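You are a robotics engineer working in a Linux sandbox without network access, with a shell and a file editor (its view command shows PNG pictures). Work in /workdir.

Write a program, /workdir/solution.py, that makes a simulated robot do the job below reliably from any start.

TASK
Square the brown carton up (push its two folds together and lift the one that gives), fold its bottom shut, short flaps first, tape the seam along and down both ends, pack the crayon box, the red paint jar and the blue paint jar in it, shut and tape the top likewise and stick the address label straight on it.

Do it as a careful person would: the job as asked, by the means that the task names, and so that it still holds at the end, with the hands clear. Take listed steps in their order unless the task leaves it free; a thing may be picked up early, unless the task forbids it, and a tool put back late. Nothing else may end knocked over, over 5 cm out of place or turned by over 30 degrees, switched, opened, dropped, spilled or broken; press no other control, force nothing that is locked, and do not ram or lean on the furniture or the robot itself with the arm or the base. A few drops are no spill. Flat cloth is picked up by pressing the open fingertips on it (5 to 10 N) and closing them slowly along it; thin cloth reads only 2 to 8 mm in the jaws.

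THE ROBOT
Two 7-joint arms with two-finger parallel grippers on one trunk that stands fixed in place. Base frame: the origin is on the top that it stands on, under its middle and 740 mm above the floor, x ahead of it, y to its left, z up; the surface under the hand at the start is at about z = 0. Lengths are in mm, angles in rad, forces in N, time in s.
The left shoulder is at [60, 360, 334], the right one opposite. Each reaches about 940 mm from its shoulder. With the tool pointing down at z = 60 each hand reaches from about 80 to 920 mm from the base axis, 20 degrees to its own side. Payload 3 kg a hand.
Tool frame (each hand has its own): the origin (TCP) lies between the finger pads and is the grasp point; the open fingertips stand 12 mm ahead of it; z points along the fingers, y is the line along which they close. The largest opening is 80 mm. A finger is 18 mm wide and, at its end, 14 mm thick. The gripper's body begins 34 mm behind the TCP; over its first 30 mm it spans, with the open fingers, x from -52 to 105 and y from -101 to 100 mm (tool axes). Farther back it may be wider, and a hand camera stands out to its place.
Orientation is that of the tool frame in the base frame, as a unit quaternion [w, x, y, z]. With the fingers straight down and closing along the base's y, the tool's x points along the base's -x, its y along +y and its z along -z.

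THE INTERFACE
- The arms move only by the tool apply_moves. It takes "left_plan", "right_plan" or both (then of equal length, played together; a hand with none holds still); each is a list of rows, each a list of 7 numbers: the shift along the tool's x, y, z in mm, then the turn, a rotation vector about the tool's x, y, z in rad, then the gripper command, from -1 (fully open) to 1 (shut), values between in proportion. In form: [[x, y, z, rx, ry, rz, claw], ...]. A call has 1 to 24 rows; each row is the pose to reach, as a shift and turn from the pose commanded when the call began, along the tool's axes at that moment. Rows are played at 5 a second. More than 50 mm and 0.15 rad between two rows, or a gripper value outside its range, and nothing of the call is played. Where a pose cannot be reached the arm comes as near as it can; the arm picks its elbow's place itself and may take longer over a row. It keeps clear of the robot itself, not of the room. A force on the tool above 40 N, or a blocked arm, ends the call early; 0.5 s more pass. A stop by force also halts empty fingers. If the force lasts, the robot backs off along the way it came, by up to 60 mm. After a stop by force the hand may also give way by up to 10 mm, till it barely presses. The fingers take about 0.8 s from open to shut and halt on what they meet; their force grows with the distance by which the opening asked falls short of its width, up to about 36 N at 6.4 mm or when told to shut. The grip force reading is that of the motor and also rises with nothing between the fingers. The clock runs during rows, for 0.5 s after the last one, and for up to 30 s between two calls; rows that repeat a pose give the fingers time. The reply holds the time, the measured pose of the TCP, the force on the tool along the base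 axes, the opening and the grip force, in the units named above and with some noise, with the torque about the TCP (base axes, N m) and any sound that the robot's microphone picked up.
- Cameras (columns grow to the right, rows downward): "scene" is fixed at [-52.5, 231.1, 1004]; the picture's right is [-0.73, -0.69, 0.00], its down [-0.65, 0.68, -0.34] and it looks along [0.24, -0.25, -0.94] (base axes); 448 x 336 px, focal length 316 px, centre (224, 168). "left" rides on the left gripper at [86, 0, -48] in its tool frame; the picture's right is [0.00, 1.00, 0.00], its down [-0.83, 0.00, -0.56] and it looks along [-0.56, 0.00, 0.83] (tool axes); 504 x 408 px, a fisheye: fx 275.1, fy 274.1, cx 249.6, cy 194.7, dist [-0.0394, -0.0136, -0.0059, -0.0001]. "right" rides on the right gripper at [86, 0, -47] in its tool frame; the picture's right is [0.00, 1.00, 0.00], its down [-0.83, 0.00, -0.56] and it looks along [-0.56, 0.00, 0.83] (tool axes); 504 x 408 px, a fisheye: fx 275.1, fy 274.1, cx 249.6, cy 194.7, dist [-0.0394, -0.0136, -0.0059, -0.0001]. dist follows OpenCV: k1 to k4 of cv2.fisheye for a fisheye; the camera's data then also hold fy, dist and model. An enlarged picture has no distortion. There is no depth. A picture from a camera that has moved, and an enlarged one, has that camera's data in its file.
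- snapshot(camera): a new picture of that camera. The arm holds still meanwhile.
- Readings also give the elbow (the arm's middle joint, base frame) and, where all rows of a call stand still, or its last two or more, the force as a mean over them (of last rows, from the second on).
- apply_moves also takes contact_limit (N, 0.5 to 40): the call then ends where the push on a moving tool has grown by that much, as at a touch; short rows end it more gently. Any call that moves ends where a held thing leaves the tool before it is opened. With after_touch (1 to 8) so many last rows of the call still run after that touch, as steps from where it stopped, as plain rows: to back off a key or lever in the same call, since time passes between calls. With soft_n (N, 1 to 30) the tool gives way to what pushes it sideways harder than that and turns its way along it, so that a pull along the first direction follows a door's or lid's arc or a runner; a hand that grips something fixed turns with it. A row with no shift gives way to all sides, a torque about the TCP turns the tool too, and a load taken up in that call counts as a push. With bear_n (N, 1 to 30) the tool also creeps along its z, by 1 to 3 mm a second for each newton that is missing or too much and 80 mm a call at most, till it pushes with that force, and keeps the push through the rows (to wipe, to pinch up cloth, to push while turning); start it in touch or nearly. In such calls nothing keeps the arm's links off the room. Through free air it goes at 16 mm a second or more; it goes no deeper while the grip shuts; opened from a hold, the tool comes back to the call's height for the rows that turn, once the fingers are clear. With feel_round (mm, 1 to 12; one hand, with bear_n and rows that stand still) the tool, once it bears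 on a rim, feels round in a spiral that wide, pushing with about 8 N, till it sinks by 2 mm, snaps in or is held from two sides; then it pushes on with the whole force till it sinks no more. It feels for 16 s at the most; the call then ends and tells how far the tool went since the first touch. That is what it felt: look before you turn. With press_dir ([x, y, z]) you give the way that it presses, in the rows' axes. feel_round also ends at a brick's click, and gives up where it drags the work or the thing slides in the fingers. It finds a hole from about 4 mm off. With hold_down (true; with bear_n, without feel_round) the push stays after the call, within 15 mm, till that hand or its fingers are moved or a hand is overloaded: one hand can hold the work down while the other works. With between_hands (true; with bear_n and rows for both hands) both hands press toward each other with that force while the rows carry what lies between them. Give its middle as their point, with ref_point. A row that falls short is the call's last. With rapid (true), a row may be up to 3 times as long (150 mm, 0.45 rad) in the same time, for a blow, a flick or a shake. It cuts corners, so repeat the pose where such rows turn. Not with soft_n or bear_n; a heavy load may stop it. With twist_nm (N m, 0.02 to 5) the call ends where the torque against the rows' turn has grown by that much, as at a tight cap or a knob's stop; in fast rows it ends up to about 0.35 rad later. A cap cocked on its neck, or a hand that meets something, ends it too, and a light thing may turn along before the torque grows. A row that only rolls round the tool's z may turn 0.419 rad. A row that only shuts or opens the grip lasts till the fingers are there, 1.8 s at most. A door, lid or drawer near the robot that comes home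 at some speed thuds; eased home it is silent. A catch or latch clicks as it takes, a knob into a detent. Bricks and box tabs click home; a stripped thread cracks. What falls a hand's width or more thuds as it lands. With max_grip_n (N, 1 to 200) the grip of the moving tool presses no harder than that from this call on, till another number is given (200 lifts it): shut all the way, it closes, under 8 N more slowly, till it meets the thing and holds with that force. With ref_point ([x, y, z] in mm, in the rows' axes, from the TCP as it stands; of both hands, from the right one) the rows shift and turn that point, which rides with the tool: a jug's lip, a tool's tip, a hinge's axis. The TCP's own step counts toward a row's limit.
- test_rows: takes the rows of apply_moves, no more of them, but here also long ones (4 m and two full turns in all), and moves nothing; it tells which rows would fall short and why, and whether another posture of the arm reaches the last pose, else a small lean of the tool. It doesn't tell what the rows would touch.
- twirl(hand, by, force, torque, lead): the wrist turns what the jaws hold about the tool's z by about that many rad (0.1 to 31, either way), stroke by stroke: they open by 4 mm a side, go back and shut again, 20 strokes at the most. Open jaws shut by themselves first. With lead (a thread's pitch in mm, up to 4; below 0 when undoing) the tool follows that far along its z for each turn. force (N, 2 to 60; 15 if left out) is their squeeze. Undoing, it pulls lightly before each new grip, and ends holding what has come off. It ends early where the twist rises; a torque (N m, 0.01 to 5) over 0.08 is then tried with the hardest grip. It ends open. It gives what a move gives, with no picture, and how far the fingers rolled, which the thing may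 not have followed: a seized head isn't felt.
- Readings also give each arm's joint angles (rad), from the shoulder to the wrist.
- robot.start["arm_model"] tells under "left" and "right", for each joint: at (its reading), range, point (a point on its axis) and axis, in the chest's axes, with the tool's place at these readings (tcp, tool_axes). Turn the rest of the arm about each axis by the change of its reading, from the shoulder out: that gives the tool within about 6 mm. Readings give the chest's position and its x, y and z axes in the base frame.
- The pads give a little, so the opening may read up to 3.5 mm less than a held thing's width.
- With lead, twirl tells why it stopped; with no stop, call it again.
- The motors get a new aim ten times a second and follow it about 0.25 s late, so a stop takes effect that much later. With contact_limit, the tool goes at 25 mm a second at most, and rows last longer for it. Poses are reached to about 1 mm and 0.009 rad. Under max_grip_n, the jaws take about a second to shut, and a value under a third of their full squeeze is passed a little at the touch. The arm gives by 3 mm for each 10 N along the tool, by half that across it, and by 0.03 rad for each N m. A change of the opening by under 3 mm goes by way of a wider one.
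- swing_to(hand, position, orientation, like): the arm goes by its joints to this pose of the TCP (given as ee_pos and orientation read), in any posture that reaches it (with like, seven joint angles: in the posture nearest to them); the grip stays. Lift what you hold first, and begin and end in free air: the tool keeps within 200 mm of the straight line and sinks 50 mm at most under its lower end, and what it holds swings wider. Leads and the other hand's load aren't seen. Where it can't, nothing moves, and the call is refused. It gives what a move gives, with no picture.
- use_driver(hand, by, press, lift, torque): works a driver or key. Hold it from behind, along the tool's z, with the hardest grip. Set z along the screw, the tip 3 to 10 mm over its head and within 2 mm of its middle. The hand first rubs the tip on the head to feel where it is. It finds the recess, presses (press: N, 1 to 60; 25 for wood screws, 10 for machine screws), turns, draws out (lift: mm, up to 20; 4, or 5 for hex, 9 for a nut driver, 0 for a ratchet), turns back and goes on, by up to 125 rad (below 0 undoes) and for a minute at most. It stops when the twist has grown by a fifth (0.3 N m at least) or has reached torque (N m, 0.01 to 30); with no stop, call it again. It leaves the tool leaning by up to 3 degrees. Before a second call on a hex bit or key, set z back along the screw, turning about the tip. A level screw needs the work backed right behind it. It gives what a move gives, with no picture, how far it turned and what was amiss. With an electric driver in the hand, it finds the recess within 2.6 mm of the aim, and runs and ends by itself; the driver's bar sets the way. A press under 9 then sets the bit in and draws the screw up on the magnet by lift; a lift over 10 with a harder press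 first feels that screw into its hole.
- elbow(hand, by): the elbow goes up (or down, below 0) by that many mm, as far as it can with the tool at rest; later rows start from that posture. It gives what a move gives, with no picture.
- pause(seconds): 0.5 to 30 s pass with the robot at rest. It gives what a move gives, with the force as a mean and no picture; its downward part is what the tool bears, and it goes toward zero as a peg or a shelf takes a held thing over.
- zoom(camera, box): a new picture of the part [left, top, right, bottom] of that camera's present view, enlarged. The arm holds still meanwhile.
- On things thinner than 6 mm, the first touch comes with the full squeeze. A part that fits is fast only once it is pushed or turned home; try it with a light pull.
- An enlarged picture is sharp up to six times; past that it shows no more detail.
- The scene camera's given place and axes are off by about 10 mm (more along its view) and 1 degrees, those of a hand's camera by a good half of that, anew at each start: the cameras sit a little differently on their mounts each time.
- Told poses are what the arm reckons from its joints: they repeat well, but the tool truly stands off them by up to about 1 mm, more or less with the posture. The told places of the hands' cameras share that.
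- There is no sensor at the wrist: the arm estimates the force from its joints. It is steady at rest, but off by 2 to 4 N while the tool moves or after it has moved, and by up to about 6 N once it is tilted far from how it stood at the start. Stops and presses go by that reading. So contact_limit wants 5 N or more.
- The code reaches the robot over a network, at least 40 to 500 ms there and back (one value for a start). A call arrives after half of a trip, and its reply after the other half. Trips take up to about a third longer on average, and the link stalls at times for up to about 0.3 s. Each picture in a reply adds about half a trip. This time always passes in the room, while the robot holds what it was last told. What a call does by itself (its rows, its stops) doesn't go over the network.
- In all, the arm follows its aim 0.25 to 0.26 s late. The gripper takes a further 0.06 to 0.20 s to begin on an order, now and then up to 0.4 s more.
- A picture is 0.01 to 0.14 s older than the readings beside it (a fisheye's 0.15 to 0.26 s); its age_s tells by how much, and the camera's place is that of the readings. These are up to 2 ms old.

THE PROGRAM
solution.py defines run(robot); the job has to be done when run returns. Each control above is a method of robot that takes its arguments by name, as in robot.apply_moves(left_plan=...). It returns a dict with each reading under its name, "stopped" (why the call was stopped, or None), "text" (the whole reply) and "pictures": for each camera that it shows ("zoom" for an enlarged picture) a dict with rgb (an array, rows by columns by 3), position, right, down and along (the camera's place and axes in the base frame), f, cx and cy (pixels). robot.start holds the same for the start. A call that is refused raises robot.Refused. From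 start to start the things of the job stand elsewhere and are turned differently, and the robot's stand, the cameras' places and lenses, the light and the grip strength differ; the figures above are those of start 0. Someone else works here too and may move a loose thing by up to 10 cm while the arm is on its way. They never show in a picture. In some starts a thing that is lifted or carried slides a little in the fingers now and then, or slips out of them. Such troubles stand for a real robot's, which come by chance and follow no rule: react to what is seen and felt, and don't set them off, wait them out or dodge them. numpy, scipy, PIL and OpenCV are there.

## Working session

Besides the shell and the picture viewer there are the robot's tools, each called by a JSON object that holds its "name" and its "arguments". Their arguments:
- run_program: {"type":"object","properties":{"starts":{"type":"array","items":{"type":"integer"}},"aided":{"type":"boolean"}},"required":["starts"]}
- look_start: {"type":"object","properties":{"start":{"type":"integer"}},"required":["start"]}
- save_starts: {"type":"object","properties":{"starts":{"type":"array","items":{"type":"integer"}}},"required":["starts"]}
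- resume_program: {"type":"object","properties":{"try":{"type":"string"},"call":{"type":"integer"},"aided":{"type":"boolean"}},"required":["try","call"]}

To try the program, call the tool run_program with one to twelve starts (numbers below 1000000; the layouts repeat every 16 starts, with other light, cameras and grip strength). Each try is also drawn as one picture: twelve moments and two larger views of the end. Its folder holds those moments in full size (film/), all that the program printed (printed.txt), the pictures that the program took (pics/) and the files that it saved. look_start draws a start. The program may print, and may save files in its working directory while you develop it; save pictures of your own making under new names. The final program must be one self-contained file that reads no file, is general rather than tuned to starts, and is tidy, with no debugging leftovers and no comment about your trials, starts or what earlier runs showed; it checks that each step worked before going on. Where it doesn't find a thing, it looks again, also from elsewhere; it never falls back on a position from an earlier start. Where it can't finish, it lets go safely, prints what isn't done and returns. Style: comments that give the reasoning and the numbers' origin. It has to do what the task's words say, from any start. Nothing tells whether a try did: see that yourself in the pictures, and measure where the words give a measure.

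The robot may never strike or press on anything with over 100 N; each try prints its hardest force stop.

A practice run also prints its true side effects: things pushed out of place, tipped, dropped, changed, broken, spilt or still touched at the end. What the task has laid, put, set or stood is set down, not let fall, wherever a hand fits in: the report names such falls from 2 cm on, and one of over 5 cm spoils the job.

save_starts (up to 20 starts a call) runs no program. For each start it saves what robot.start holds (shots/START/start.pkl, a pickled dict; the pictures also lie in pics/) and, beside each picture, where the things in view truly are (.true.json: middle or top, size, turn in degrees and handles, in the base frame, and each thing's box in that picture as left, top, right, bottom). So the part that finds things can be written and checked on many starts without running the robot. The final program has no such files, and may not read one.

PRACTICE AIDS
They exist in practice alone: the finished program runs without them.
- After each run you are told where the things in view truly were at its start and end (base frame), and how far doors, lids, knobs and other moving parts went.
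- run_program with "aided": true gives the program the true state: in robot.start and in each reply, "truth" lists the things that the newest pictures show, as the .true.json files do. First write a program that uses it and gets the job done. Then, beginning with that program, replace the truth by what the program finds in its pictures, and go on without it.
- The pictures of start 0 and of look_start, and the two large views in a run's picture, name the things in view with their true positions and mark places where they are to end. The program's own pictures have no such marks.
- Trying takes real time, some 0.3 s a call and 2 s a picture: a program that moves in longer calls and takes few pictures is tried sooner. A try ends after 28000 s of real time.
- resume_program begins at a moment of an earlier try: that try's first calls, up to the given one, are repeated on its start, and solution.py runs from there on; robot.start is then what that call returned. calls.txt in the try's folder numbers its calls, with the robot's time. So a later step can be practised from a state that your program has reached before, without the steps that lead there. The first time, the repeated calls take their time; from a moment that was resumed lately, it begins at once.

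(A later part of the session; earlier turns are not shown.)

```bash
cd /workdir && python3 lg.py 058 0 2>&1 | cut -c1-420 | head -150
```

```text
== runs/058_start100
277 s10 spot carton 16 sup 0.62 [443.2 -230.2] 109.0 moved 4.04
371 s13 refused right [-1.70 0.08 1.52 2.48 -1.78 -0.05 -0.07] it found no way there; nothing moved
371 s13 refused right [-1.76 0.00 1.39 2.40 -1.76 -0.03 -0.05] it found no way there; nothing moved
375 s13 refused right [0.09 -0.62 -0.93 2.60 1.82 -0.25 -0.38] it found no way there; nothing moved
375 s13 refused right [0.10 -0.61 -0.94 2.59 1.86 -0.25 -0.41] it found no way there; nothing moved
395 s14 refused left [1.91 -1.39 0.05 2.73 1.01 0.45 0.85] it found no way there; nothing moved
409 s14 refused left [2.05 -1.34 0.45 2.55 0.13 0.66 1.27] it found no way there; nothing moved
412 s14 swing left [-135.9 286.6 870.0] q [2.27 -1.12 0.45 2.07 -1.11 1.27 0.24] off 0.47 None
424 s14 hanging 0.59 [6.00 2.25 0.00] 1.00
445 s15 label 1.57 1.00
478 s17 DONE
== runs/058_start101
147 s5 hub 0.01 [-0.75 0.00 -16.8]
147 s5 FAILED the tape gun slid in the fingers tape > lay_tape
417 s13 refused right [-2.01 0.16 1.23 2.66 -2.18 -0.20 -1.66] it found no way there; nothing moved
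463 s14 hanging 0.54 [3.25 0.75 0.00] -0.67
484 s15 label 0.56 0.33
484 s16 place [310.0 -130.0] 100.0 0.96
517 s17 DONE
== runs/058_start102
72 s2 rows left t 210.7 [482.0 -61.2 18.6] err [-0.48 -26.0 7.82] 0.04 F [-1.60 0.40 2.80] w 49.9 q [-0.04 0.90 0.81 2.15 0.68 -0.03 -1.84] row 13 (left hand): the force on the tool passed its limit at 40 N (the readings are from after 
72 s2 FAILED a move was stopped (row 13 (left hand): the force on the tool passed its limit at 40 N (the readings are from after the stop) square > open_carton > move > move_both
78 s2 spot carton 16 sup 0.01 [485.8 -258.8] -93.1 moved 15.8
78 s2 spot carton 130 sup 0.20 [464.0 -290.2] -102.8 moved 43.2
82 s2 spot carton 200 sup 0.63 [444.5 -295.2] -103.4 moved 55.5
84 s2 spot carton 16 sup 0.06 [430.0 -278.0] -108.5 moved 22.5
84 s2 spot carton 130 sup 0.06 [328.7 -269.5] -77.9 moved 118.6
89 s2 spot carton 200 sup 0.62 [531.0 -255.8] -103.7 moved 95.1
92 s2 spot carton 16 sup 0.33 [511.5 -269.2] -101.6 moved 23.7
92 s2 spot carton 130 sup 0.52 [497.0 -265.5] -102.5 moved 35.4
95 s2 spot carton 200 sup 0.25 [462.8 -296.8] -100.7 moved 79.6
99 s2 spot carton 200 sup 0.14 [463.0 -297.0] -100.8 moved 79.5
102 s2 spot carton 200 sup 0.21 [605.8 -377.0] -92.6 moved 142.4
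106 s2 spot carton 200 sup 0.27 [607.5 -191.8] -91.0 moved 99.7
110 s2 spot carton 200 sup 0.26 [607.8 -192.2] -91.3 moved 99.6
110 s2 FAILED the carton was not found square > draw_out > reach_for > approach > find > search
113 s2 spot carton 16 sup 0.40 [510.2 -263.5] -99.4 moved 22.2
113 s2 spot carton 130 sup 0.54 [491.5 -260.2] -99.4 moved 39.8
116 s2 spot carton 200 sup 0.40 [442.5 -280.0] -98.8 moved 91.8
120 s2 spot carton 200 sup 0.35 [605.8 -224.0] -92.5 moved 81.2
123 s2 spot carton 200 sup 0.31 [606.2 -223.5] -92.2 moved 81.9
127 s2 spot carton 200 sup 0.27 [607.8 -191.3] -90.5 moved 100.3
131 s2 spot carton 200 sup 0.17 [607.5 -186.5] -90.7 moved 103.2
131 s2 FAILED the carton was not found square > draw_out > reach_for > approach > find > search
134 s2 spot carton 16 sup 0.09 [510.2 -268.8] -99.1 moved 24.5
134 s2 spot carton 130 sup 0.51 [475.2 -263.3] -98.6 moved 56.3
137 s2 spot carton 200 sup 0.31 [470.0 -221.2] 168.9 moved 70.1
141 s2 spot carton 200 sup 0.27 [605.8 -236.5] -91.9 moved 77.2
144 s2 spot carton 200 sup 0.23 [607.0 -235.2] -92.3 moved 78.7
148 s2 spot carton 200 sup 0.16 [608.5 -202.8] -91.1 moved 93.9
152 s2 spot carton 200 sup 0.18 [607.8 -206.0] -91.7 moved 91.5
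152 s2 FAILED the carton was not found square > draw_out > reach_for > approach > find > search
159 s2 DONE
== runs/058_start103
147 s5 refused right [1.04 -0.88 -1.57 2.23 -1.66 -0.20 1.73] it found no way there; nothing moved
334 s12 spot carton 16 sup 0.60 [443.5 -235.3] 107.6 moved 7.42
334 s12 spot carton 130 sup 0.60 [443.5 -235.2] 107.6 moved 7.42
447 s14 hanging 0.55 [-0.25 0.00 -0.00] 0.33
468 s15 label 5.14 0.00
502 s17 DONE
== runs/058_start104
337 s13 hub 0.64 [1.00 0.00 -2.50]
411 s14 swing left [118.9 207.5 541.0] q [2.28 -1.21 0.09 2.58 -0.84 2.21 1.44] off 0.77 None
422 s14 hanging 0.54 [1.75 -1.25 0.00] 0.00
443 s15 label 3.80 0.33
476 s17 DONE
== runs/058_start105
171 s5 refused right [0.80 -0.67 -1.68 2.52 2.55 -0.35 -0.64] it found no way there; nothing moved
171 s5 refused right [0.83 -0.74 -1.64 2.52 2.39 -0.29 -0.52] it found no way there; nothing moved
264 s9 spot carton 16 sup 0.57 [442.8 -224.5] 109.1 moved 3.04
264 s9 spot carton 130 sup 0.47 [404.0 -110.5] 108.2 moved 117.4
267 s9 spot carton 200 sup 0.52 [411.0 -368.5] 45.9 moved 150.3
284 s10 rows left t 685.0 [237.3 112.5 110.0] err [-0.14 0.24 -0.50] 0.00 F [0.50 0.90 -0.50] w 0.00 q [1.00 -0.04 -0.07 2.77 0.07 0.80 0.08] row 4 (left hand): the held thing left the tool
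285 s10 lost? 0.00
286 s10 FAILED the blue paint jar slipped out of the fingers pack > move > move_both > follow > check_hold
289 s10 spot blue paint jar 16 sup 0.98 [229.6 103.5] 0.07 moved 12.1
297 s10 spot carton 16 sup 0.53 [442.5 -227.7] 109.0 moved 3.51
297 s10 spot carton 130 sup 0.42 [361.0 -172.0] 110.6 moved 97.0
300 s10 spot carton 200 sup 0.34 [435.5 -356.5] 170.2 moved 132.4
348 s12 spot carton 16 sup 0.54 [445.5 -228.7] 107.1 moved 4.03
348 s12 spot carton 130 sup 0.51 [445.8 -228.7] 107.4 moved 4.25
360 s12 spot carton 16 sup 0.57 [445.5 -228.5] 107.0 moved 3.95
360 s12 spot carton 130 sup 0.57 [445.8 -228.7] 107.1 moved 4.27
372 s12 spot carton 16 sup 0.56 [446.0 -228.5] 107.3 moved 5.15
395 s13 TEXT heard: thud
396 s13 swing right [612.4 -491.3 309.7] q [1.25 -0.99 -1.59 2.56 -0.14 -0.17 0.58] off 0.78 stopped (right hand): the held thing left the tool
397 s13 lost? 0.00
398 s13 FAILED the tape gun slipped out of the fingers tape > lay_tape > travel > go_to > swing > check_hold
400 s13 spot tape gun 16 sup 0.00 [638.7 -467.6] 80.8 moved 11.1
400 s13 spot tape gun 130 sup 0.38 [675.3 -578.6] 97.4 moved 127.8
408 s13 spot tape gun 200 sup 0.07 [699.6 -576.4] 79.8 moved 135.1
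415 s13 spot tape gun 200 sup 0.06 [700.1 -575.6] 79.8 moved 134.7
417 s13 choices left 0 ()
417 s13 no look left [520.0 -524.9 347.4]
420 s13 spot tape gun 200 sup 0.15 [695.2 -561.6] 84.4 moved 120.0
426 s13 spot tape gun 200 sup 0.37 [673.8 -561.3] 97.3 moved 111.0
433 s13 spot tape gun 200 sup 0.06 [715.2 -667.7] 97.4 moved 225.1
435 s13 choices left 0 ()
435 s13 no look left [520.0 -589.9 347.4]
438 s13 spot tape gun 200 sup 0.16 [697.3 -562.2] 82.1 moved 121.6
447 s13 spot tape gun 200 sup 0.18 [695.3 -566.5] 83.1 moved 124.3
456 s13 spot tape gun 200 sup 0.06 [699.2 -572.9] 80.4 moved 131.9
456 s13 FAILED the tape gun was not found find > search
458 s13 spot tape gun 16 sup 0.02 [635.9 -453.1] 81.5 moved 3.70
458 s13 spot tape gun 130 sup 0.34 [687.0 -581.8] 87.0 moved 134.8
465 s13 spot tape gun 200 sup 0.05 [700.7 -576.8] 78.9 moved 136.0
474 s13 spot tape gun 200 sup 0.06 [700.3 -575.7] 79.5 moved 134.8
476 s13 choices left 0 ()
476 s13 no look left [520.0 -524.9 347.4]
479 s13 spot tape gun 200 sup 0.10 [697.9 -569.4] 81.2 moved 128.2
486 s13 spot tape gun 200 sup 0.15 [695.2 -561.9] 84.5 moved 120.2
493 s13 spot tape gun 200 sup 0.06 [715.7 -666.7] 97.9 moved 224.4
494 s13 choices left 0 ()
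494 s13 no look left [520.0 -589.9 347.4]
497 s13 spot tape gun 200 sup 0.19 [697.9 -562.1] 81.9 moved 121.8
506 s13 spot tape gun 200 sup 0.17 [696.0 -566.2] 83.2 moved 124.5
513 s13 spot tape gun 200 sup 0.07 [699.5 -573.8] 80.1 moved 132.8
513 s13 FAILED the tape gun was not found find > search
515 s13 spot tape gun 16 sup 0.01 [637.8 -441.3] 82.4 moved 15.3
515 s13 spot tape gun 130 sup 0.06 [699.8 -573.3] 79.9 moved 132.5
522 s13 spot tape gun 200 sup 0.07 [698.7 -572.5] 80.8 moved 131.3
530 s13 spot tape gun 200 sup 0.07 [699.5 -572.5] 80.6 moved 131.6
532 s13 choices left 0 ()
532 s13 no look left [520.0 -524.9 347.4]
535 s13 spot tape gun 200 sup 0.10 [697.9 -569.7] 81.2 moved 128.4
542 s13 spot tape gun 200 sup 0.35 [671.8 -562.1] 96.6 moved 111.0
550 s13 spot tape gun 200 sup 0.06 [715.6 -667.1] 97.7 moved 224.7
552 s13 choices left 0 ()
552 s13 no look left [520.0 -589.9 347.4]
555 s13 spot tape gun 200 sup 0.18 [697.6 -561.9] 82.1 moved 121.5
564 s13 spot tape gun 200 sup 0.22 [695.5 -566.0] 83.1 moved 124.0
572 s13 spot tape gun 200 sup 0.05 [699.8 -573.3] 79.9 moved 132.5
572 s13 FAILED the tape gun was not found find > search
576 s13 DONE
== runs/058_start107
36 s1 spot leaflet 16 sup 0.65 [505.3 -166.0] -81.9 moved 1.54
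43 s1 spot leaflet 16 sup 0.68 [512.5 -834.8] -90.1 moved 2.51
== runs/058_start109
171 s5 refused right [0.97 -0.63 -1.43 2.48 2.03 -0.27 -0.36] it found no way there; nothing moved
171 s5 refused right [0.89 -0.60 -1.44 2.51 2.04 -0.24 -0.38] it found no way there; nothing moved
328 s12 spot carton 16 sup 0.58 [446.8 -234.5] 108.5 moved 3.54
382 s13 refused right [1.14 -0.39 -1.30 2.61 1.45 -0.42 -0.48] it found no way there; nothing moved
405 s14 refused left [2.01 -0.74 1.06 2.60 -1.12 2.61 1.48] it found no way there; nothing moved
427 s14 hanging 0.60 [3.00 -0.75 0.00] -0.33
448 s15 label 4.38 0.00
480 s17 DONE
== runs/058_start112
267 s9 spot carton 16 sup 0.58 [445.0 -227.0] 109.1 moved 2.30
267 s9 spot carton 130 sup 0.43 [509.8 -111.0] 100.4 moved 131.1
```

```bash
cd /workdir && python3 lg.py 058_start112 0 2>&1 | cut -c1-200 | head -60; python3 lg.py 058_start114 0 2>&1 | cut -c1-200 | head -30; tail -5 runs/058_start107/log.txt | cut -c1-300; cat runs/058_start107/printed.txt | tail -20; ls runs/058_start107 | head -50; tail -3 runs/058_start107/calls.txt
```

```text
== runs/058_start112
267 s9 spot carton 16 sup 0.58 [445.0 -227.0] 109.1 moved 2.30
267 s9 spot carton 130 sup 0.43 [509.8 -111.0] 100.4 moved 131.1
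270 s9 spot carton 200 sup 0.51 [421.5 -366.3] 41.9 moved 143.4
280 s9 spot red paint jar 16 sup 0.22 [417.2 -232.5] 137.9 moved 7.16
280 s9 spot red paint jar 130 sup 0.53 [405.4 -197.4] 137.9 moved 29.9
284 s9 spot red paint jar 200 sup 0.42 [405.4 -199.4] 137.9 moved 28.0
288 s9 spot red paint jar 200 sup 0.49 [404.4 -199.2] 137.9 moved 28.6
291 s9 spot red paint jar 200 sup 0.41 [406.4 -198.9] 137.9 moved 28.2
296 s9 spot red paint jar 200 sup 0.44 [408.1 -200.1] 137.9 moved 26.6
299 s9 spot red paint jar 200 sup 0.46 [406.9 -198.4] 137.9 moved 28.6
299 s9 FAILED the red paint jar was not found pack > find > search
313 s10 spot blue paint jar 16 sup 0.98 [482.9 -206.9] -99.8 moved 14.9
346 s11 rows left t 830.3 [365.8 -27.9 30.1] err [-4.11 14.4 2.47] 0.01 F [-1.10 0.90 -1.60] w 79.7 q [0.31 0.58 0.38 2.29 -1.83 0.07 -0.15] row 7 (left hand): the force on the tool passed its limit a
346 s11 rows right t 830.3 [519.1 -424.4 30.0] err [5.01 -14.7 2.37] 0.00 F [2.00 1.20 2.00] w 79.4 q [-0.23 0.47 0.04 2.30 0.39 0.65 -1.11] row 7 (left hand): the force on the tool passed its limit a
346 s11 FAILED a move was stopped (row 7 (left hand): the force on the tool passed its limit at 40 N (the readings are from after the stop) shut_flaps > fold > move_both
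352 s11 spot carton 16 sup 0.67 [445.8 -223.3] 109.7 moved 4.65
353 s11 rows left t 842.5 [362.3 -27.9 30.3] err [-5.29 14.1 2.67] 0.00 F [-2.50 0.40 1.40] w 79.7 q [0.28 0.59 0.41 2.29 -1.86 0.10 -0.09] row 7 (left hand): the force on the tool passed its limit at
353 s11 rows right t 842.5 [529.2 -418.6 30.2] err [5.29 -14.1 2.57] 0.00 F [1.00 0.90 -1.00] w 79.2 q [-0.22 0.48 0.04 2.27 0.36 0.67 -1.10] row 7 (left hand): the force on the tool passed its limit 
353 s11 FAILED a move was stopped (row 7 (left hand): the force on the tool passed its limit at 40 N (the readings are from after the stop) shut_flaps > fold > move_both
360 s11 rows left t 854.9 [357.8 -29.4 30.1] err [-5.17 14.0 2.47] 0.00 F [-3.50 1.10 0.00] w 79.7 q [0.37 0.57 0.34 2.29 -1.89 0.07 -0.04] row 7 (left hand): the force on the tool passed its limit at
360 s11 rows right t 854.9 [523.2 -420.2 29.9] err [4.67 -14.1 2.27] 0.00 F [-0.30 0.10 1.20] w 79.2 q [-0.23 0.47 0.05 2.29 0.36 0.66 -1.10] row 7 (left hand): the force on the tool passed its limit 
360 s11 FAILED a move was stopped (row 7 (left hand): the force on the tool passed its limit at 40 N (the readings are from after the stop) shut_flaps > fold > move_both
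367 s11 rows left t 867.0 [359.7 -28.5 30.1] err [-4.41 14.3 2.47] 0.00 F [-0.70 1.50 0.20] w 79.7 q [0.34 0.58 0.36 2.29 -1.87 0.07 -0.07] row 7 (left hand): the force on the tool passed its limit at
367 s11 rows right t 867.0 [521.6 -421.3 29.8] err [5.71 -14.1 2.17] 0.00 F [-0.80 -0.30 2.30] w 79.4 q [-0.24 0.47 0.06 2.30 0.36 0.65 -1.10] row 7 (left hand): the force on the tool passed its limit
367 s11 FAILED a move was stopped (row 7 (left hand): the force on the tool passed its limit at 40 N (the readings are from after the stop) shut_flaps > fold > move_both
375 s11 DONE
== runs/058_start114
257 s9 rows left t 599.4 [343.2 195.8 110.2] err [-0.18 -0.37 -0.30] 0.00 F [-2.60 -1.70 -0.10] w 0.00 q [-1.02 -0.73 1.54 2.75 1.27 1.19 0.25] row 4 (left hand): the held thing left the tool
258 s9 lost? 0.00
259 s9 FAILED the red paint jar slipped out of the fingers pack > move > move_both > follow > check_hold
262 s9 spot red paint jar 16 sup 0.98 [360.6 178.7] 0.17 moved 24.5
268 s9 rows left t 616.4 [361.8 179.2 110.5] err [0.01 0.22 0.00] 0.00 F [-0.10 -0.70 1.90] w 0.00 q [-1.13 -0.81 1.68 2.56 1.02 1.27 -0.29] row 4 (left hand): the held thing left the tool
269 s9 lost? 0.00
270 s9 FAILED the red paint jar slipped out of the fingers pack > move > move_both > follow > check_hold
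296 s10 spot carton 16 sup 0.68 [439.8 -225.0] 109.3 moved 1.03
404 s13 refused right [-2.38 0.31 0.86 2.67 -2.44 -0.45 -2.39] it found no way there; nothing moved
404 s13 refused right [-2.36 0.30 0.83 2.67 -2.41 -0.46 -2.42] it found no way there; nothing moved
407 s13 refused right [-0.05 -0.62 -1.12 2.64 1.75 -0.32 -1.08] it found no way there; nothing moved
443 s14 refused left [2.21 -1.19 0.22 2.33 -0.46 1.87 -0.10] it found no way there; nothing moved
454 s14 hanging 0.57 [4.25 -3.25 0.00] -0.67
475 s15 label 4.40 0.00
508 s17 DONE
  #134 swing right [326.1 -755.7 322.3] q [0.29 -1.00 -1.14 2.57 1.73 -0.23 -0.41] off 0.02 None
  #135 swing right [440.1 -744.9 365.4] q [0.56 -1.19 -1.31 2.56 0.78 -0.02 -0.20] off 0.06 None
  #136 swing right [528.9 -612.2 362.2] q [0.83 -1.38 -1.50 2.57 -0.25 0.16 0.08] off 0.02 None
  #137 swing right [557.8 -439.9 288.7] q [1.11 -1.49 -1.69 2.58 -1.15 0.29 0.26] off 0.11 None
  #138 swing right [556.8 -438.7 269.5] q [1.12 -1.49 -1.74 2.58 -1.19 0.26 0.25] off 0.11 None
calls.txt
film
film.png
log.txt
pics
printed.txt
solution.py
spot103_car16.pkl
spot115_car16.pkl
spot126_tap16.pkl
spot36_lea16.pkl
spot43_lea16.pkl
spot46_car16.pkl
spot53_car16.pkl
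spot60_car16.pkl
spot89_car16.pkl
step0.pkl
step1.pkl
step2.pkl
step3.pkl
step4.pkl
step5.pkl
136 389.4 s swing_to
137 391.9 s swing_to
138 392.9 s swing_to
```

```bash
cd /workdir && cat src/d_view.py; cat src/dev.py
```

```text
# ------------------------------------------------------------------ pictures

class View:
    """A picture with its camera. `fix` is the camera's true pose in its told frame, and `robot`
    holds the robot's shapes as they stood."""

    def __init__(self, picture, fix=np.eye(4), robot=()):
        self.rgb, self.robot = np.asarray(picture["rgb"], np.uint8), list(robot)
        told_axes = np.array([picture["right"], picture["down"], picture["along"]], float).T
        self.told = pose(picture["position"], Rotation.from_matrix(told_axes).as_matrix())
        self.T = self.told @ fix
        self.f = vec(picture["f"], picture.get("fy", picture["f"]))
        self.centre = vec(picture["cx"], picture["cy"]) - 0.5     # pixel n spans n to n + 1
        self.dist = picture["dist"] if picture.get("model") == "fisheye" else None

    def bend(self, angle):
        return angle * np.polyval([*self.dist[::-1], 1], angle ** 2)

    def pixel(self, p):
        """Where points show; those behind the camera or outside the lens come out far off."""
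        c = (np.asarray(p, float) - self.T[:3, 3]) @ self.T[:3, :3]
        out = norm(c[..., :2]) + 1e-9
        angle = np.arctan2(out, c[..., 2])
        radius = np.tan(angle) if self.dist is None else self.bend(angle)
        return c[..., :2] * (np.where(angle < 1.05, radius, 99) / out)[..., None] * self.f + self.centre

    def own_ray(self, uv):
        n = (np.asarray(uv, float) - self.centre) / self.f
        if self.dist is not None:
            angles = np.linspace(0, 1.3, 400)
            radius = norm(n)[..., None] + 1e-9
            n = n * np.tan(np.interp(radius, self.bend(angles), angles)) / radius
        return unit(np.concatenate([n, np.ones_like(n[..., :1])], -1))

    def sees(self, p, others=()):
        """Which points lie in the picture, hidden neither by the robot nor by the other things."""
        uv, eye = self.pixel(p), self.T[:3, 3]
        shown = ((uv > 2) & (uv < vec(*self.rgb.shape[1::-1]) - 3)).all(-1)
        for shape in self.robot + list(others):
            shown &= shape.entry(eye, unit(p - eye)) > norm(p - eye) - 3
        return shown

    def logarithms(self):
        """The picture as logarithms of red, green and blue; adding 8 damps the grain in the dark."""
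        return np.log(cv2.GaussianBlur(self.rgb.astype(np.float32), (0, 0), 0.7) + 8)

    def colour(self, p, image=None):
        """The picture's values at a grid (rows, columns, 3) of points."""
        image = self.rgb if image is None else image
        return cv2.remap(image.astype(np.float32), self.pixel(p).astype(np.float32), None, cv2.INTER_LINEAR)


def grid(T, xs, ys):
    """Points of frame T's x-y plane, as (len(ys), len(xs), 3)."""
    x, y = np.meshgrid(xs, ys)
    return at(T, np.stack([x, y, 0 * x], -1))


def table_matches(a, b, points, shown_a, shown_b):
    """Marks on the table that two views share, as rays in each camera's own frame. Both views
    are redrawn as seen from above, where they differ by a small shift only."""
    def detail(view):
        grey = np.log(view.colour(points).mean(-1) + 10)
        return cv2.GaussianBlur(grey, (0, 0), 1.0) - cv2.GaussianBlur(grey, (0, 0), 6)

    half, reach = 11, 24        # a patch's half width, and the largest shift looked for, in cells
    one, two = detail(a), detail(b)
    both = cv2.erode((shown_a & shown_b).astype(np.uint8), np.ones((35, 35)))
    inner = np.zeros_like(both)
    inner[half + reach:-half - reach, half + reach:-half - reach] = 1
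    corners = cv2.goodFeaturesToTrack(one, 400, 1e-4, 10, mask=both * inner, blockSize=9)
    along, across = points[0, 1] - points[0, 0], points[1, 0] - points[0, 0]
    pairs = []
    for u, v in [] if corners is None else corners.reshape(-1, 2).astype(int):
        def around(image, r):
            return image[v - r:v + r + 1, u - r:u + r + 1]
        score = cv2.matchTemplate(around(two, half + reach), around(one, half), cv2.TM_CCOEFF_NORMED)
        j, i = np.unravel_index(score.argmax(), score.shape)
        if not (3 <= min(i, j) and max(i, j) <= 2 * reach - 3):
            continue
        rival = score.copy()
        rival[j - 3:j + 4, i - 3:i + 4] = 0
        if score[j, i] > max(0.75, rival.max() + 0.06):
            s = score[j - 1:j + 2, i - 1:i + 2]
            slope = vec(s[1, 2] - s[1, 0], s[2, 1] - s[0, 1]) / 2
            mixed = (s[2, 2] + s[0, 0] - s[0, 2] - s[2, 0]) / 4
            curve = [[s[1, 2] + s[1, 0] - 2 * s[1, 1], mixed], [mixed, s[2, 1] + s[0, 1] - 2 * s[1, 1]]]
            du, dv = vec(i, j) - reach - np.clip(np.linalg.pinv(curve) @ slope, -1, 1)
            pairs.append((points[v, u], points[v, u] + du * along + dv * across))
    pairs = np.reshape(pairs, (-1, 2, 3))
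    return a.own_ray(a.pixel(pairs[:, 0])), b.own_ray(b.pixel(pairs[:, 1]))


def mount_error(matches, random):
    """How a hand camera truly sits, from marks that must lie at one place in all its views.
    A mark's height only shifts it along the line between the two cameras, so that part of the
    mismatch is weighed apart: marks on the table give both parts, others just one. Raised marks
    can pass for the table, so the fit is begun from many guesses."""
    def parts(x):
        """The camera's error and the arm's own (a lift and a tilt), in units of their stated sizes."""
        return pose(7 * x[:3], turn(x[3:6], 0.6 * DEG)), pose(1.5 * x[6] * Z, turn((*x[7:], 0), 0.15 * DEG))

    def mismatch(x):
        (fix, sag), misses = parts(x), []
        for a, b, *rays in matches:
            places, slopes = [], []
            for view, own in zip((a, b), rays):
                T = sag @ view.told @ fix
                ray = own @ T[:3, :3].T
                slopes.append(ray[:, :2] / ray[:, 2:])
                places.append(T[:2, 3] - T[2, 3] * slopes[-1])
            d, way = places[0] - places[1], unit(slopes[0] - slopes[1])
            misses.append([d[:, 0] * way[:, 1] - d[:, 1] * way[:, 0], (d * way).sum(1)])
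        return np.hstack(misses)

    def refined(x):
        for scale in (3, 2, 1.5, 1, 0.7, 0.5, 0.5, 0.5):
            miss = mismatch(x)
            weight = 1 / scale / (1 + np.cumsum((miss / scale) ** 2, 0))
            J = np.array([(weight * (mismatch(x + d / 100) - miss) * 100).ravel() for d in np.eye(9)])
            x = x - np.linalg.solve(J @ J.T + np.eye(9), J @ (weight * miss).ravel() + x)
        return x

    def agreement(x):
        return np.exp(-np.cumsum((mismatch(x) / 0.7) ** 2, 0)).sum()

    best = max(map(refined, random.normal(size=(100, 9))), key=agreement)
    return parts(best)[0], agreement(best)


class Outline:
    """Where a thing stands out from what lies behind it in a view: points, and the way out at each."""

    def __init__(self, thing, view, others):
        eye = view.T[:3, 3]
        points, ways, owners = thing.edges(2 + thing.size() / 40)
        across, distance = np.cross(ways, unit(points - eye)), norm(points - eye)
        out = unit(across)
        depths = np.array([thing.entry(eye, unit(points + s * out - eye), thing.marked) - distance
                           for s in (-0.3, 0.3, -5, 5)])
        inner, outer, well_in, well_out = depths < 40
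        out[outer] *= -1
        keep = (inner != outer) & ~np.where(outer, well_in, well_out) & (depths[:2].min(0) > -8)
        for p in (points - 2 * out, points + 2 * out):
            keep &= view.sees(p, others)
        keep &= thing.entry(eye, unit(points - eye), thing.plain) > distance - 3
        self.view, self.image = view, view.logarithms()
        self.tints = (np.ones((len(thing.marked), 1, 1)) * thing.tints)[owners[keep]].astype(np.float32)
        self.points, self.out = points[keep], out[keep]
        self.weight = norm(across[keep])        # an edge seen from its end counts for little
        self.pixel_size = distance[keep, None] / view.f[0]

    def contrast(self, moves, depth):
        """For each rigid move (n,4,4) of the thing and each point: by how much one of its tints is
        stronger `depth` mm inside the outline than outside it."""
        side = self.out * np.maximum(depth, 1.5 * self.pixel_size)
        inside, outside = (p @ moves[:, :3, :3].transpose(0, 2, 1) + moves[:, None, :3, 3]
                           for p in (self.points - side, self.points + side))
        values = [cv2.remap(self.image, self.view.pixel(p).astype(np.float32), None, cv2.INTER_LINEAR,
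                            borderValue=[np.nan] * 4) for p in (inside, outside)]
        return (self.tints @ np.nan_to_num(values[0] - values[1]).transpose(1, 2, 0)).max(1).T


def fit(thing, views, others, reach, spin, plane=np.eye(3)):
    """Shift the thing by up to `reach` mm along the x and y of `plane`, and turn it by up to `spin`
    about its z, to where its outline fits the views best; the search goes from coarse to fine.
    Gives that pose and its support: the share of the outline that is seen there, counted in the
    direction where it is least, so that a long edge alone can't vouch for a thing."""
    thing = copy.copy(thing)

    def outlines():
        return [o for o in (Outline(thing, view, others) for view in views) if len(o.points)]

    def moves(x):
        M = np.tile(np.eye(4), (len(x), 1, 1))
        M[:, :3, :3] = turn(plane[:, 2], x[:, 2:] / radius)
        M[:, :3, 3] = middle - M[:, :3, :3] @ middle + x[:, :2] @ plane[:, :2].T
        return M

    def scores(x, depth):
        return np.concatenate([sum(np.tanh(o.contrast(moves(x[k:k + 2000]), depth)) @ o.weight for o in shown)
                               for k in range(0, len(x), 2000)])

    radius = norm(thing.edges(15)[0] - thing.middle()).mean()
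    coarse = min(max(reach / 8, 2), radius / 5, 10)
    for step, last, span in ((coarse, 2, (reach, reach, spin * radius)), (1, 0.25, (4, 4, 4 * bool(spin)))):
        shown, middle = outlines(), thing.middle()
        if not shown:
            return thing.T, 0.0
        counts = np.ceil(vec(*span) / step).astype(int)
        x = step * np.array(list(itertools.product(*[range(-n, n + 1) for n in counts])))
        around = np.array(list(itertools.product(*[(-1, 0, 1) if n else (0,) for n in counts])))
        while step > last:
            x, step = x[np.argsort(-scores(x, step))[:30]], step / 2
            x = np.unique((x[:, None] + step * around).reshape(-1, 3).round(3), axis=0)
        thing.T = moves(x)[scores(x, step).argmax()] @ thing.T
    shown, freedoms = outlines(), 3 if spin else 2
    seen, all_of_it = np.zeros((freedoms, freedoms)), np.eye(freedoms) / 2  # half a point's worth of doubt
    for o in shown:
        lever = np.cross(plane[:, 2], o.points - thing.middle()) / radius
        J = np.column_stack([o.out @ plane[:, :2], (o.out * lever).sum(1)])[:, :freedoms]
        found = np.any([o.contrast(np.eye(4)[None], depth)[0] > 0.5 for depth in (2, 2 + thing.size() / 80)], 0)
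        seen, all_of_it = seen + J.T * o.weight * found @ J, all_of_it + J.T * o.weight @ J
    return thing.T, eigvalsh(seen, all_of_it)[0]


import pickle, json, os, time, traceback
np.set_printoptions(precision=2, suppress=True, linewidth=200)
_LOG = open('log.txt', 'a') if '/runs/' in os.getcwd() else None
_CALLS = [0]
def _fmt(x):
    if isinstance(x, np.ndarray):
        return '[' + ' '.join(_fmt(v) for v in x) + ']'
    if isinstance(x, (float, np.floating)):
        return f'{x:.1f}' if abs(x) >= 10 else f'{x:.2f}'
    if isinstance(x, (list, tuple)): return '(' + ' '.join(_fmt(v) for v in x) + ')'
    return str(x).split('; the commanded')[0].replace('the force on the tool changed by as much as was asked','touch')
def log(*a, level=1):
    s = f'#{_CALLS[0]} ' + ' '.join(_fmt(x) for x in a)
    if _LOG: _LOG.write(('  ' if level > 1 else '') + s + '\n'); _LOG.flush()
    elif level < 2: print(s)
class Spy:
    """dev wrapper: counts calls, keeps truth, logs sounds"""
    def __init__(s, robot):
        s._r = robot; s.start = robot.start; s.Refused = robot.Refused; s.truth = {}
        s._take(robot.start)
    def _take(s, r):
        jars = []
        for t in r.get('truth') or []:
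            t = dict(t); t.pop('box', None); t['call'] = _CALLS[0]
            if t['name'] == 'paint jar': jars.append(t)
            s.truth[t['name']] = t
        if jars: s.truth['jars'] = jars
    def __getattr__(s, n):
        f = getattr(s._r, n)
        def g(**k):
            r = f(**k)
            if n != 'test_rows': _CALLS[0] += 1
            s._take(r)
            for line in r.get('text', '').split('\n'):
                if line and n != 'test_rows' and not line.startswith(('t:', 'stopped', 'stops so far', 'left_', 'right_', 'chest', 'left joints', 'right joints', 'pictures', 'head pan', 'hardest press')): log('TEXT', line[:300], level=2 if n in ('zoom', 'snapshot') else 1)
            return r
        return g
MOCK = False
Tint = collections.namedtuple("Tint", "weights contrast")
import sys, types
TRUE = {'carton': 'brown carton', 'leaflet': 'carton leaflet', 'tape gun': 'red tape gun', 'label': 'address label', 'goods board': 'goods board', 'crayon box': 'crayon box'}
def dev_dump(name, obj):
    if not _LOG: return
    g = globals(); mod = types.ModuleType('lib'); mod.__dict__.update({k: v for k, v in g.items() if not k.startswith('__')}); sys.modules['lib'] = mod
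    for v in list(g.values()):
        if isinstance(v, type) and v.__name__ in ('Block', 'Post', 'Balls', 'Thing', 'Carton', 'View', 'Tint', 'Stowage'): v.__module__ = 'lib'
    try: pickle.dump(obj, open(name + '.pkl', 'wb'))
    except Exception as e: log('dump failed', e)
def dev_truth(m, thing, T):
    tr = m.robot.truth
    if 'jar' in thing.name:
        return min(tr.get('jars', []), key=lambda t: norm(t['centre'] - T[:3, 3]), default=None)
    return tr.get(TRUE[thing.name])
def dev_spot(m, thing, views, reach, spin, T, support):
    t = dev_truth(m, thing, T); flat = thing.name == 'carton' and thing.shape['walls'] < 10
    if MOCK:
        T = thing.T
        if m.feeder.T is None:
            if 'jar' in thing.name and 'jars' in m.robot.truth: t = m.robot.truth['jars'][-('red' in thing.name)]
            if t: T = flat_pose(*t['centre'][:2], (t['yaw'] + 90 * (thing.name in ('label', 'crayon box'))) * DEG, T[2, 3]) @ pose(X * 70 * flat)
        return T, 1.0
    err = ''
    if t and t['call'] >= _CALLS[0] - 3 or t and m.feeder.T is None:
        e = at(inv(T), t['centre']) + X * 70 * flat
        if thing.name == 'carton' and not flat:
            tr = m.robot.truth; t = dict(t)
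            for a, b in (('', ' back wall'), (' left wall', ' right wall')):
                a, b = tr.get('brown carton' + a), tr.get('brown carton' + b)
                if a and b and min(a['call'], b['call']) >= _CALLS[0] - 3: t['mid'] = (vec(*a['centre']) + b['centre']) / 2
            t['now'] = {n[13:]: v['now'] for n, v in tr.items() if n.startswith('brown carton') and 'now' in v}
        if 'mid' in t: e = at(inv(T), t['mid'])
        elif thing.name == 'carton' and not flat:
            e[0] -= 70 * np.cos(thing.shape['walls'] * DEG)
            if abs(e[1]) > 40: e[1] -= (2 + 70 * np.sin(thing.shape['walls'] * DEG)) * np.sign(e[1])
        err = ('ERR', e[:2], wrap(t['yaw'] - yaw_of(T) / DEG, 90), 'z', t['centre'][2], 'tilt', t['tilt'])
    log('spot', thing.name, reach, 'sup', float(support), T[:2, 3], yaw_of(T) / DEG, 'moved', gap(T, thing.T)[0], *err)
    if m.feeder.T is not None or support < 0.7:
        dev_dump(f'spot{_CALLS[0]}_{thing.name[:3]}{reach}', (thing, views, [o for o in m.things if o is not thing], reach, spin, T, t if err else None))
    if LENIENT and (norm(err[1]) < 8 if err else support > 0.2): support = 1.0
    return T, support
LENIENT = False
def dev_state(m):
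    if not m.robot.truth or MOCK: return
    r = m.robot.snapshot(camera='scene'); s = []
    for t in r.get('truth') or []:
        n = t['name']
        if n.startswith('brown carton') and 'now' in t: s.append(n[13:].replace(' flap', '').replace('bottom', 'B').replace('top', 'T') + f"={t['now']:.0f}")
    log('STATE', ' '.join(sorted(s)))
def dev_held(m, hand):
    if not m.robot.truth or MOCK: return
    a = m.arm[hand]; v = m.view(hand); T = a.T @ inv(a.held_at); t = dev_truth(m, a.held, T)
    if t and t['call'] == _CALLS[0]: log('held', a.held.name, at(inv(T), t['centre']), t['yaw'], t['tilt'], 'w', a.width)
    dev_dump(f'held{_CALLS[0]}', (a.held, v, T, t))
KEEP = 'things carton gun leaflet board label feeder items leaflet_home gun_home fix room'.split()
def dev_run(robot, first=0, last=99, state=None):
    job = Job(Spy(robot)) if not state else None
    if state:
        st = pickle.loads(state)
        robot.start.setdefault('pictures', {})
        spy = Spy(robot); spy.start = dict(robot.start, pictures={h: spy.snapshot(camera=h)['pictures'][h] for h in OTHER})
        job = Job(spy); job.__dict__.update(st)
    t0 = time.time()
    try:
        for k, (name, *step) in list(enumerate(job.steps()))[first:last + 1]:
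            log('STEP', k, name, 'clock', getattr(job, 'clock', 0), 'real', round(time.time() - t0), 'cpu', round(time.process_time()))
            dev_dump(f'step{k}', {n: getattr(job, n) for n in KEEP})
            job.insist(*step)
            if k == 0 and _LOG: json.dump(job.robot.truth, open('truth.json', 'w'))
        job.clear_hands()
        log('DONE', job.clock, 'real', round(time.time() - t0), 'cpu', round(time.process_time()))
        dev_dump(f'step{k + 1}', {n: getattr(job, n) for n in KEEP})
    except Exception:
        log('CRASH', ' > '.join(f'{f.name}:{f.line[:50]}' if k > 1 else '' for k, f in enumerate(traceback.extract_tb(sys.exc_info()[2]))), repr(sys.exc_info()[1]))
def dev_why(m, hand, track, skip=(), extra=(), other=True, **tool):
    arm = m.arm[hand]; P, r = arm.chain.balls(track, arm.on_tool(**tool)); out = {}
    out['self'] = (norm(P[:, 17:, None] - P[:, None, :8]) - r[17:, None] - r[:8]).min(2)
    P, r = P[:, 6:], r[6:]; out['table'] = P[..., 2] - r
    for n, group in (('frame', m.frame), ('room', m.room), ('extra', extra), ('other', [m.arm[OTHER[hand]].as_obstacle()] * other)):
        for k, s in enumerate(group): out[n + str(k)] = s.distance(P) - r
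    for t in m.things:
        if t not in skip: out[t.name] = t.distance(P) - r
    out['joint'] = 100 * np.minimum(track - arm.chain.low, arm.chain.high - track)
    n = min(out, key=lambda n: out[n].min())
    return f'{n}@{tuple(map(int, np.unravel_index(out[n].argmin(), out[n].shape)))}/{len(track)}'
def dev_step(job, name):
    k = [s[0] for s in job.steps()].index(name)
    log('STEP', k, name, 'clock', getattr(job, 'clock', 0), 'cpu', round(time.process_time()))
    dev_dump(f'step{k}', {n: getattr(job, n) for n in KEEP})
```

```bash
cd /workdir && cat mont.py sp.py; ls runs/058_start105/pics | tail -70 | tr '\n' ' '; python3 lg.py 058_start105 2 380 398 | cut -c1-220; free -m
```

```text
import sys,cv2,numpy as np,glob,os
# mont.py out cols scale files...
out,cols,sc=sys.argv[1],int(sys.argv[2]),float(sys.argv[3])
ims=[]
for f in sys.argv[4:]:
    im=cv2.imread(f); im=cv2.resize(im,None,fx=sc,fy=sc,interpolation=cv2.INTER_CUBIC if sc>1 else cv2.INTER_AREA)
    cv2.putText(im,os.path.basename(f)[:-4],(4,14),0,0.45,(0,255,255),1); ims.append(im)
h=max(i.shape[0] for i in ims); w=max(i.shape[1] for i in ims)
rows=(len(ims)+cols-1)//cols
M=np.zeros((rows*h,cols*w,3),np.uint8)
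for k,i in enumerate(ims): M[k//cols*h:k//cols*h+i.shape[0],k%cols*w:k%cols*w+i.shape[1]]=i
cv2.imwrite(out,M)
import sys,pickle
from ft import *
def show(files,cols=4,s=0.7):
    ims=[]
    for f in files:
        thing,views,others,reach,spin,T,t=get(f); thing.T=fit(thing,views,others,reach,spin)[0]
        for v in views[:4]:
            im=draw(v,[thing],s,others); cv2.putText(im,f.split('/',1)[1][4:-4],(4,14),0,.45,(0,255,255)); ims.append(im)
    sheet(ims,cols)
if __name__=='__main__': show(sys.argv[3:],int(sys.argv[1]),float(sys.argv[2]))
413_left.json 413_left.png 418_left.json 418_left.png 419_right.json 419_right.png 433_right.json 433_right.png 437_right.json 437_right.png 447_left.json 447_left.png 448_right.json 448_right.png 457_left.json 457_left.png 464_right.json 464_right.png 469_right.json 469_right.png 475_left.json 475_left.png 483_right.json 483_right.png 488_right.json 488_right.png 497_left.json 497_left.png 507_right.json 507_right.png 508_left.json 508_left.png 509_right.json 509_right.png 516_left.json 516_left.png 525_right.json 525_right.png 530_right.json 530_right.png 538_left.json 538_left.png 545_right.json 545_right.png 549_right.json 549_right.png 558_left.json 558_left.png 566_right.json 566_right.png 567_left.json 567_left.png 568_right.json 568_right.png 575_left.json 575_left.png 583_right.json 583_right.png 588_right.json 588_right.png 596_left.json 596_left.png 604_right.json 604_right.png 609_right.json 609_right.png 618_left.json 618_left.png 627_right.json 627_right.png == runs/058_start105
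380 s rows right t 902.7 [495.6 -303.3 68.1] err [-0.59 -0.12 -0.03] 0.00 F [0.50 -0.10 0.20] w 79.9 q [0.07 0.29 0.00 2.48 0.75 0.57 -2.43] None
380 s choices right 194 (24 joint@(0, 5)/7)
381 s swing right [578.2 -441.8 243.7] q [0.11 -0.05 -0.27 2.48 1.18 0.41 -1.92] off 0.09 None
382 s swing right [537.5 -587.3 368.0] q [0.35 -0.41 -0.74 2.49 1.57 0.23 -1.38] off 0.02 None
383 s swing right [423.6 -673.1 256.3] q [0.53 -0.49 -1.18 2.53 2.00 -0.01 -0.92] off 0.10 None
384 s swing right [311.4 -606.5 130.7] q [0.79 -0.70 -1.66 2.54 2.44 -0.35 -0.50] off 0.14 None
385 s spot tape gun 16 sup 0.84 [249.3 -550.7] 9.71 moved 0.03
386 s rows right t 915.0 [211.1 -576.3 32.0] err [0.01 0.22 1.00] 0.00 F [0.60 -1.30 3.40] w 79.9 q [0.77 -0.67 -2.03 2.72 2.26 -0.09 -0.65] None
387 s rows right t 919.0 [210.7 -576.7 32.1] err [-0.39 -0.18 1.10] 0.01 F [0.50 -1.00 4.60] w 22.1 q [0.78 -0.66 -2.03 2.73 2.26 -0.09 -0.65] None
388 s rows right t 920.1 [210.6 -576.7 32.1] err [-0.49 -0.18 1.10] 0.01 F [-0.90 -2.70 4.70] w 22.1 q [0.77 -0.67 -2.03 2.73 2.25 -0.09 -0.65] None
388 s take tape gun 22.1
389 s hub 0.97 [-0.50 0.00 -0.50]
390 s rows right t 923.9 [311.3 -605.7 130.6] err [0.21 0.82 -0.40] 0.00 F [0.00 -1.00 -3.90] w 22.1 q [0.80 -0.68 -1.68 2.53 2.53 -0.34 -0.61] None
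391 s rows left t 925.7 [399.8 479.9 399.6] err [-0.20 -0.10 -0.40] 0.00 F [0.50 0.90 -1.20] w 79.9 q [-0.34 -0.63 0.00 2.49 0.00 1.28 -0.34] None
391 s choices right 18 (19 joint@(16, 3)/45)
392 s swing right [390.5 -591.2 122.1] q [0.98 -0.76 -1.62 2.63 1.76 -0.23 -0.24] off 0.04 None
393 s swing right [496.8 -480.1 166.7] q [1.17 -0.88 -1.55 2.73 1.02 -0.15 0.11] off 0.10 None
394 s swing right [567.4 -455.1 251.6] q [1.23 -0.93 -1.46 2.65 0.71 -0.14 0.17] off 0.12 None
395 s TEXT heard: thud
395 s swing right [612.4 -491.6 310.0] q [1.25 -0.99 -1.59 2.56 -0.14 -0.17 0.58] off 0.04 None
396 s swing right [612.4 -491.3 309.7] q [1.25 -0.99 -1.59 2.56 -0.14 -0.17 0.58] off 0.78 stopped (right hand): the held thing left the tool
397 s lost? 0.00
398 s rows right t 939.8 [612.4 -491.4 309.6] err [0.00 -0.10 -0.10] 0.00 F [1.50 -1.30 1.10] w 79.9 q [1.25 -0.99 -1.59 2.56 -0.14 -0.17 0.58] None
398 s FAILED the tape gun slipped out of the fingers tape > lay_tape > travel > go_to > swing > check_hold
               total        used        free      shared  buff/cache   available
Mem:            3984         301        3759          13          94        3683
Swap:              0           0           0
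```

```bash
cd /workdir && P=runs/058_start105/pics; python3 mont.py v/m.png 3 1 $P/419_right.png $P/433_right.png $P/437_right.png $P/448_right.png $P/464_right.png $P/469_right.png; ls runs/058_start105/film
```

```text
00_0s.png
01_41s.png
02_87s.png
03_147s.png
04_243s.png
05_342s.png
06_426s.png
07_588s.png
08_808s.png
09_1050s.png
10_1164s.png
11_1301s.png
```

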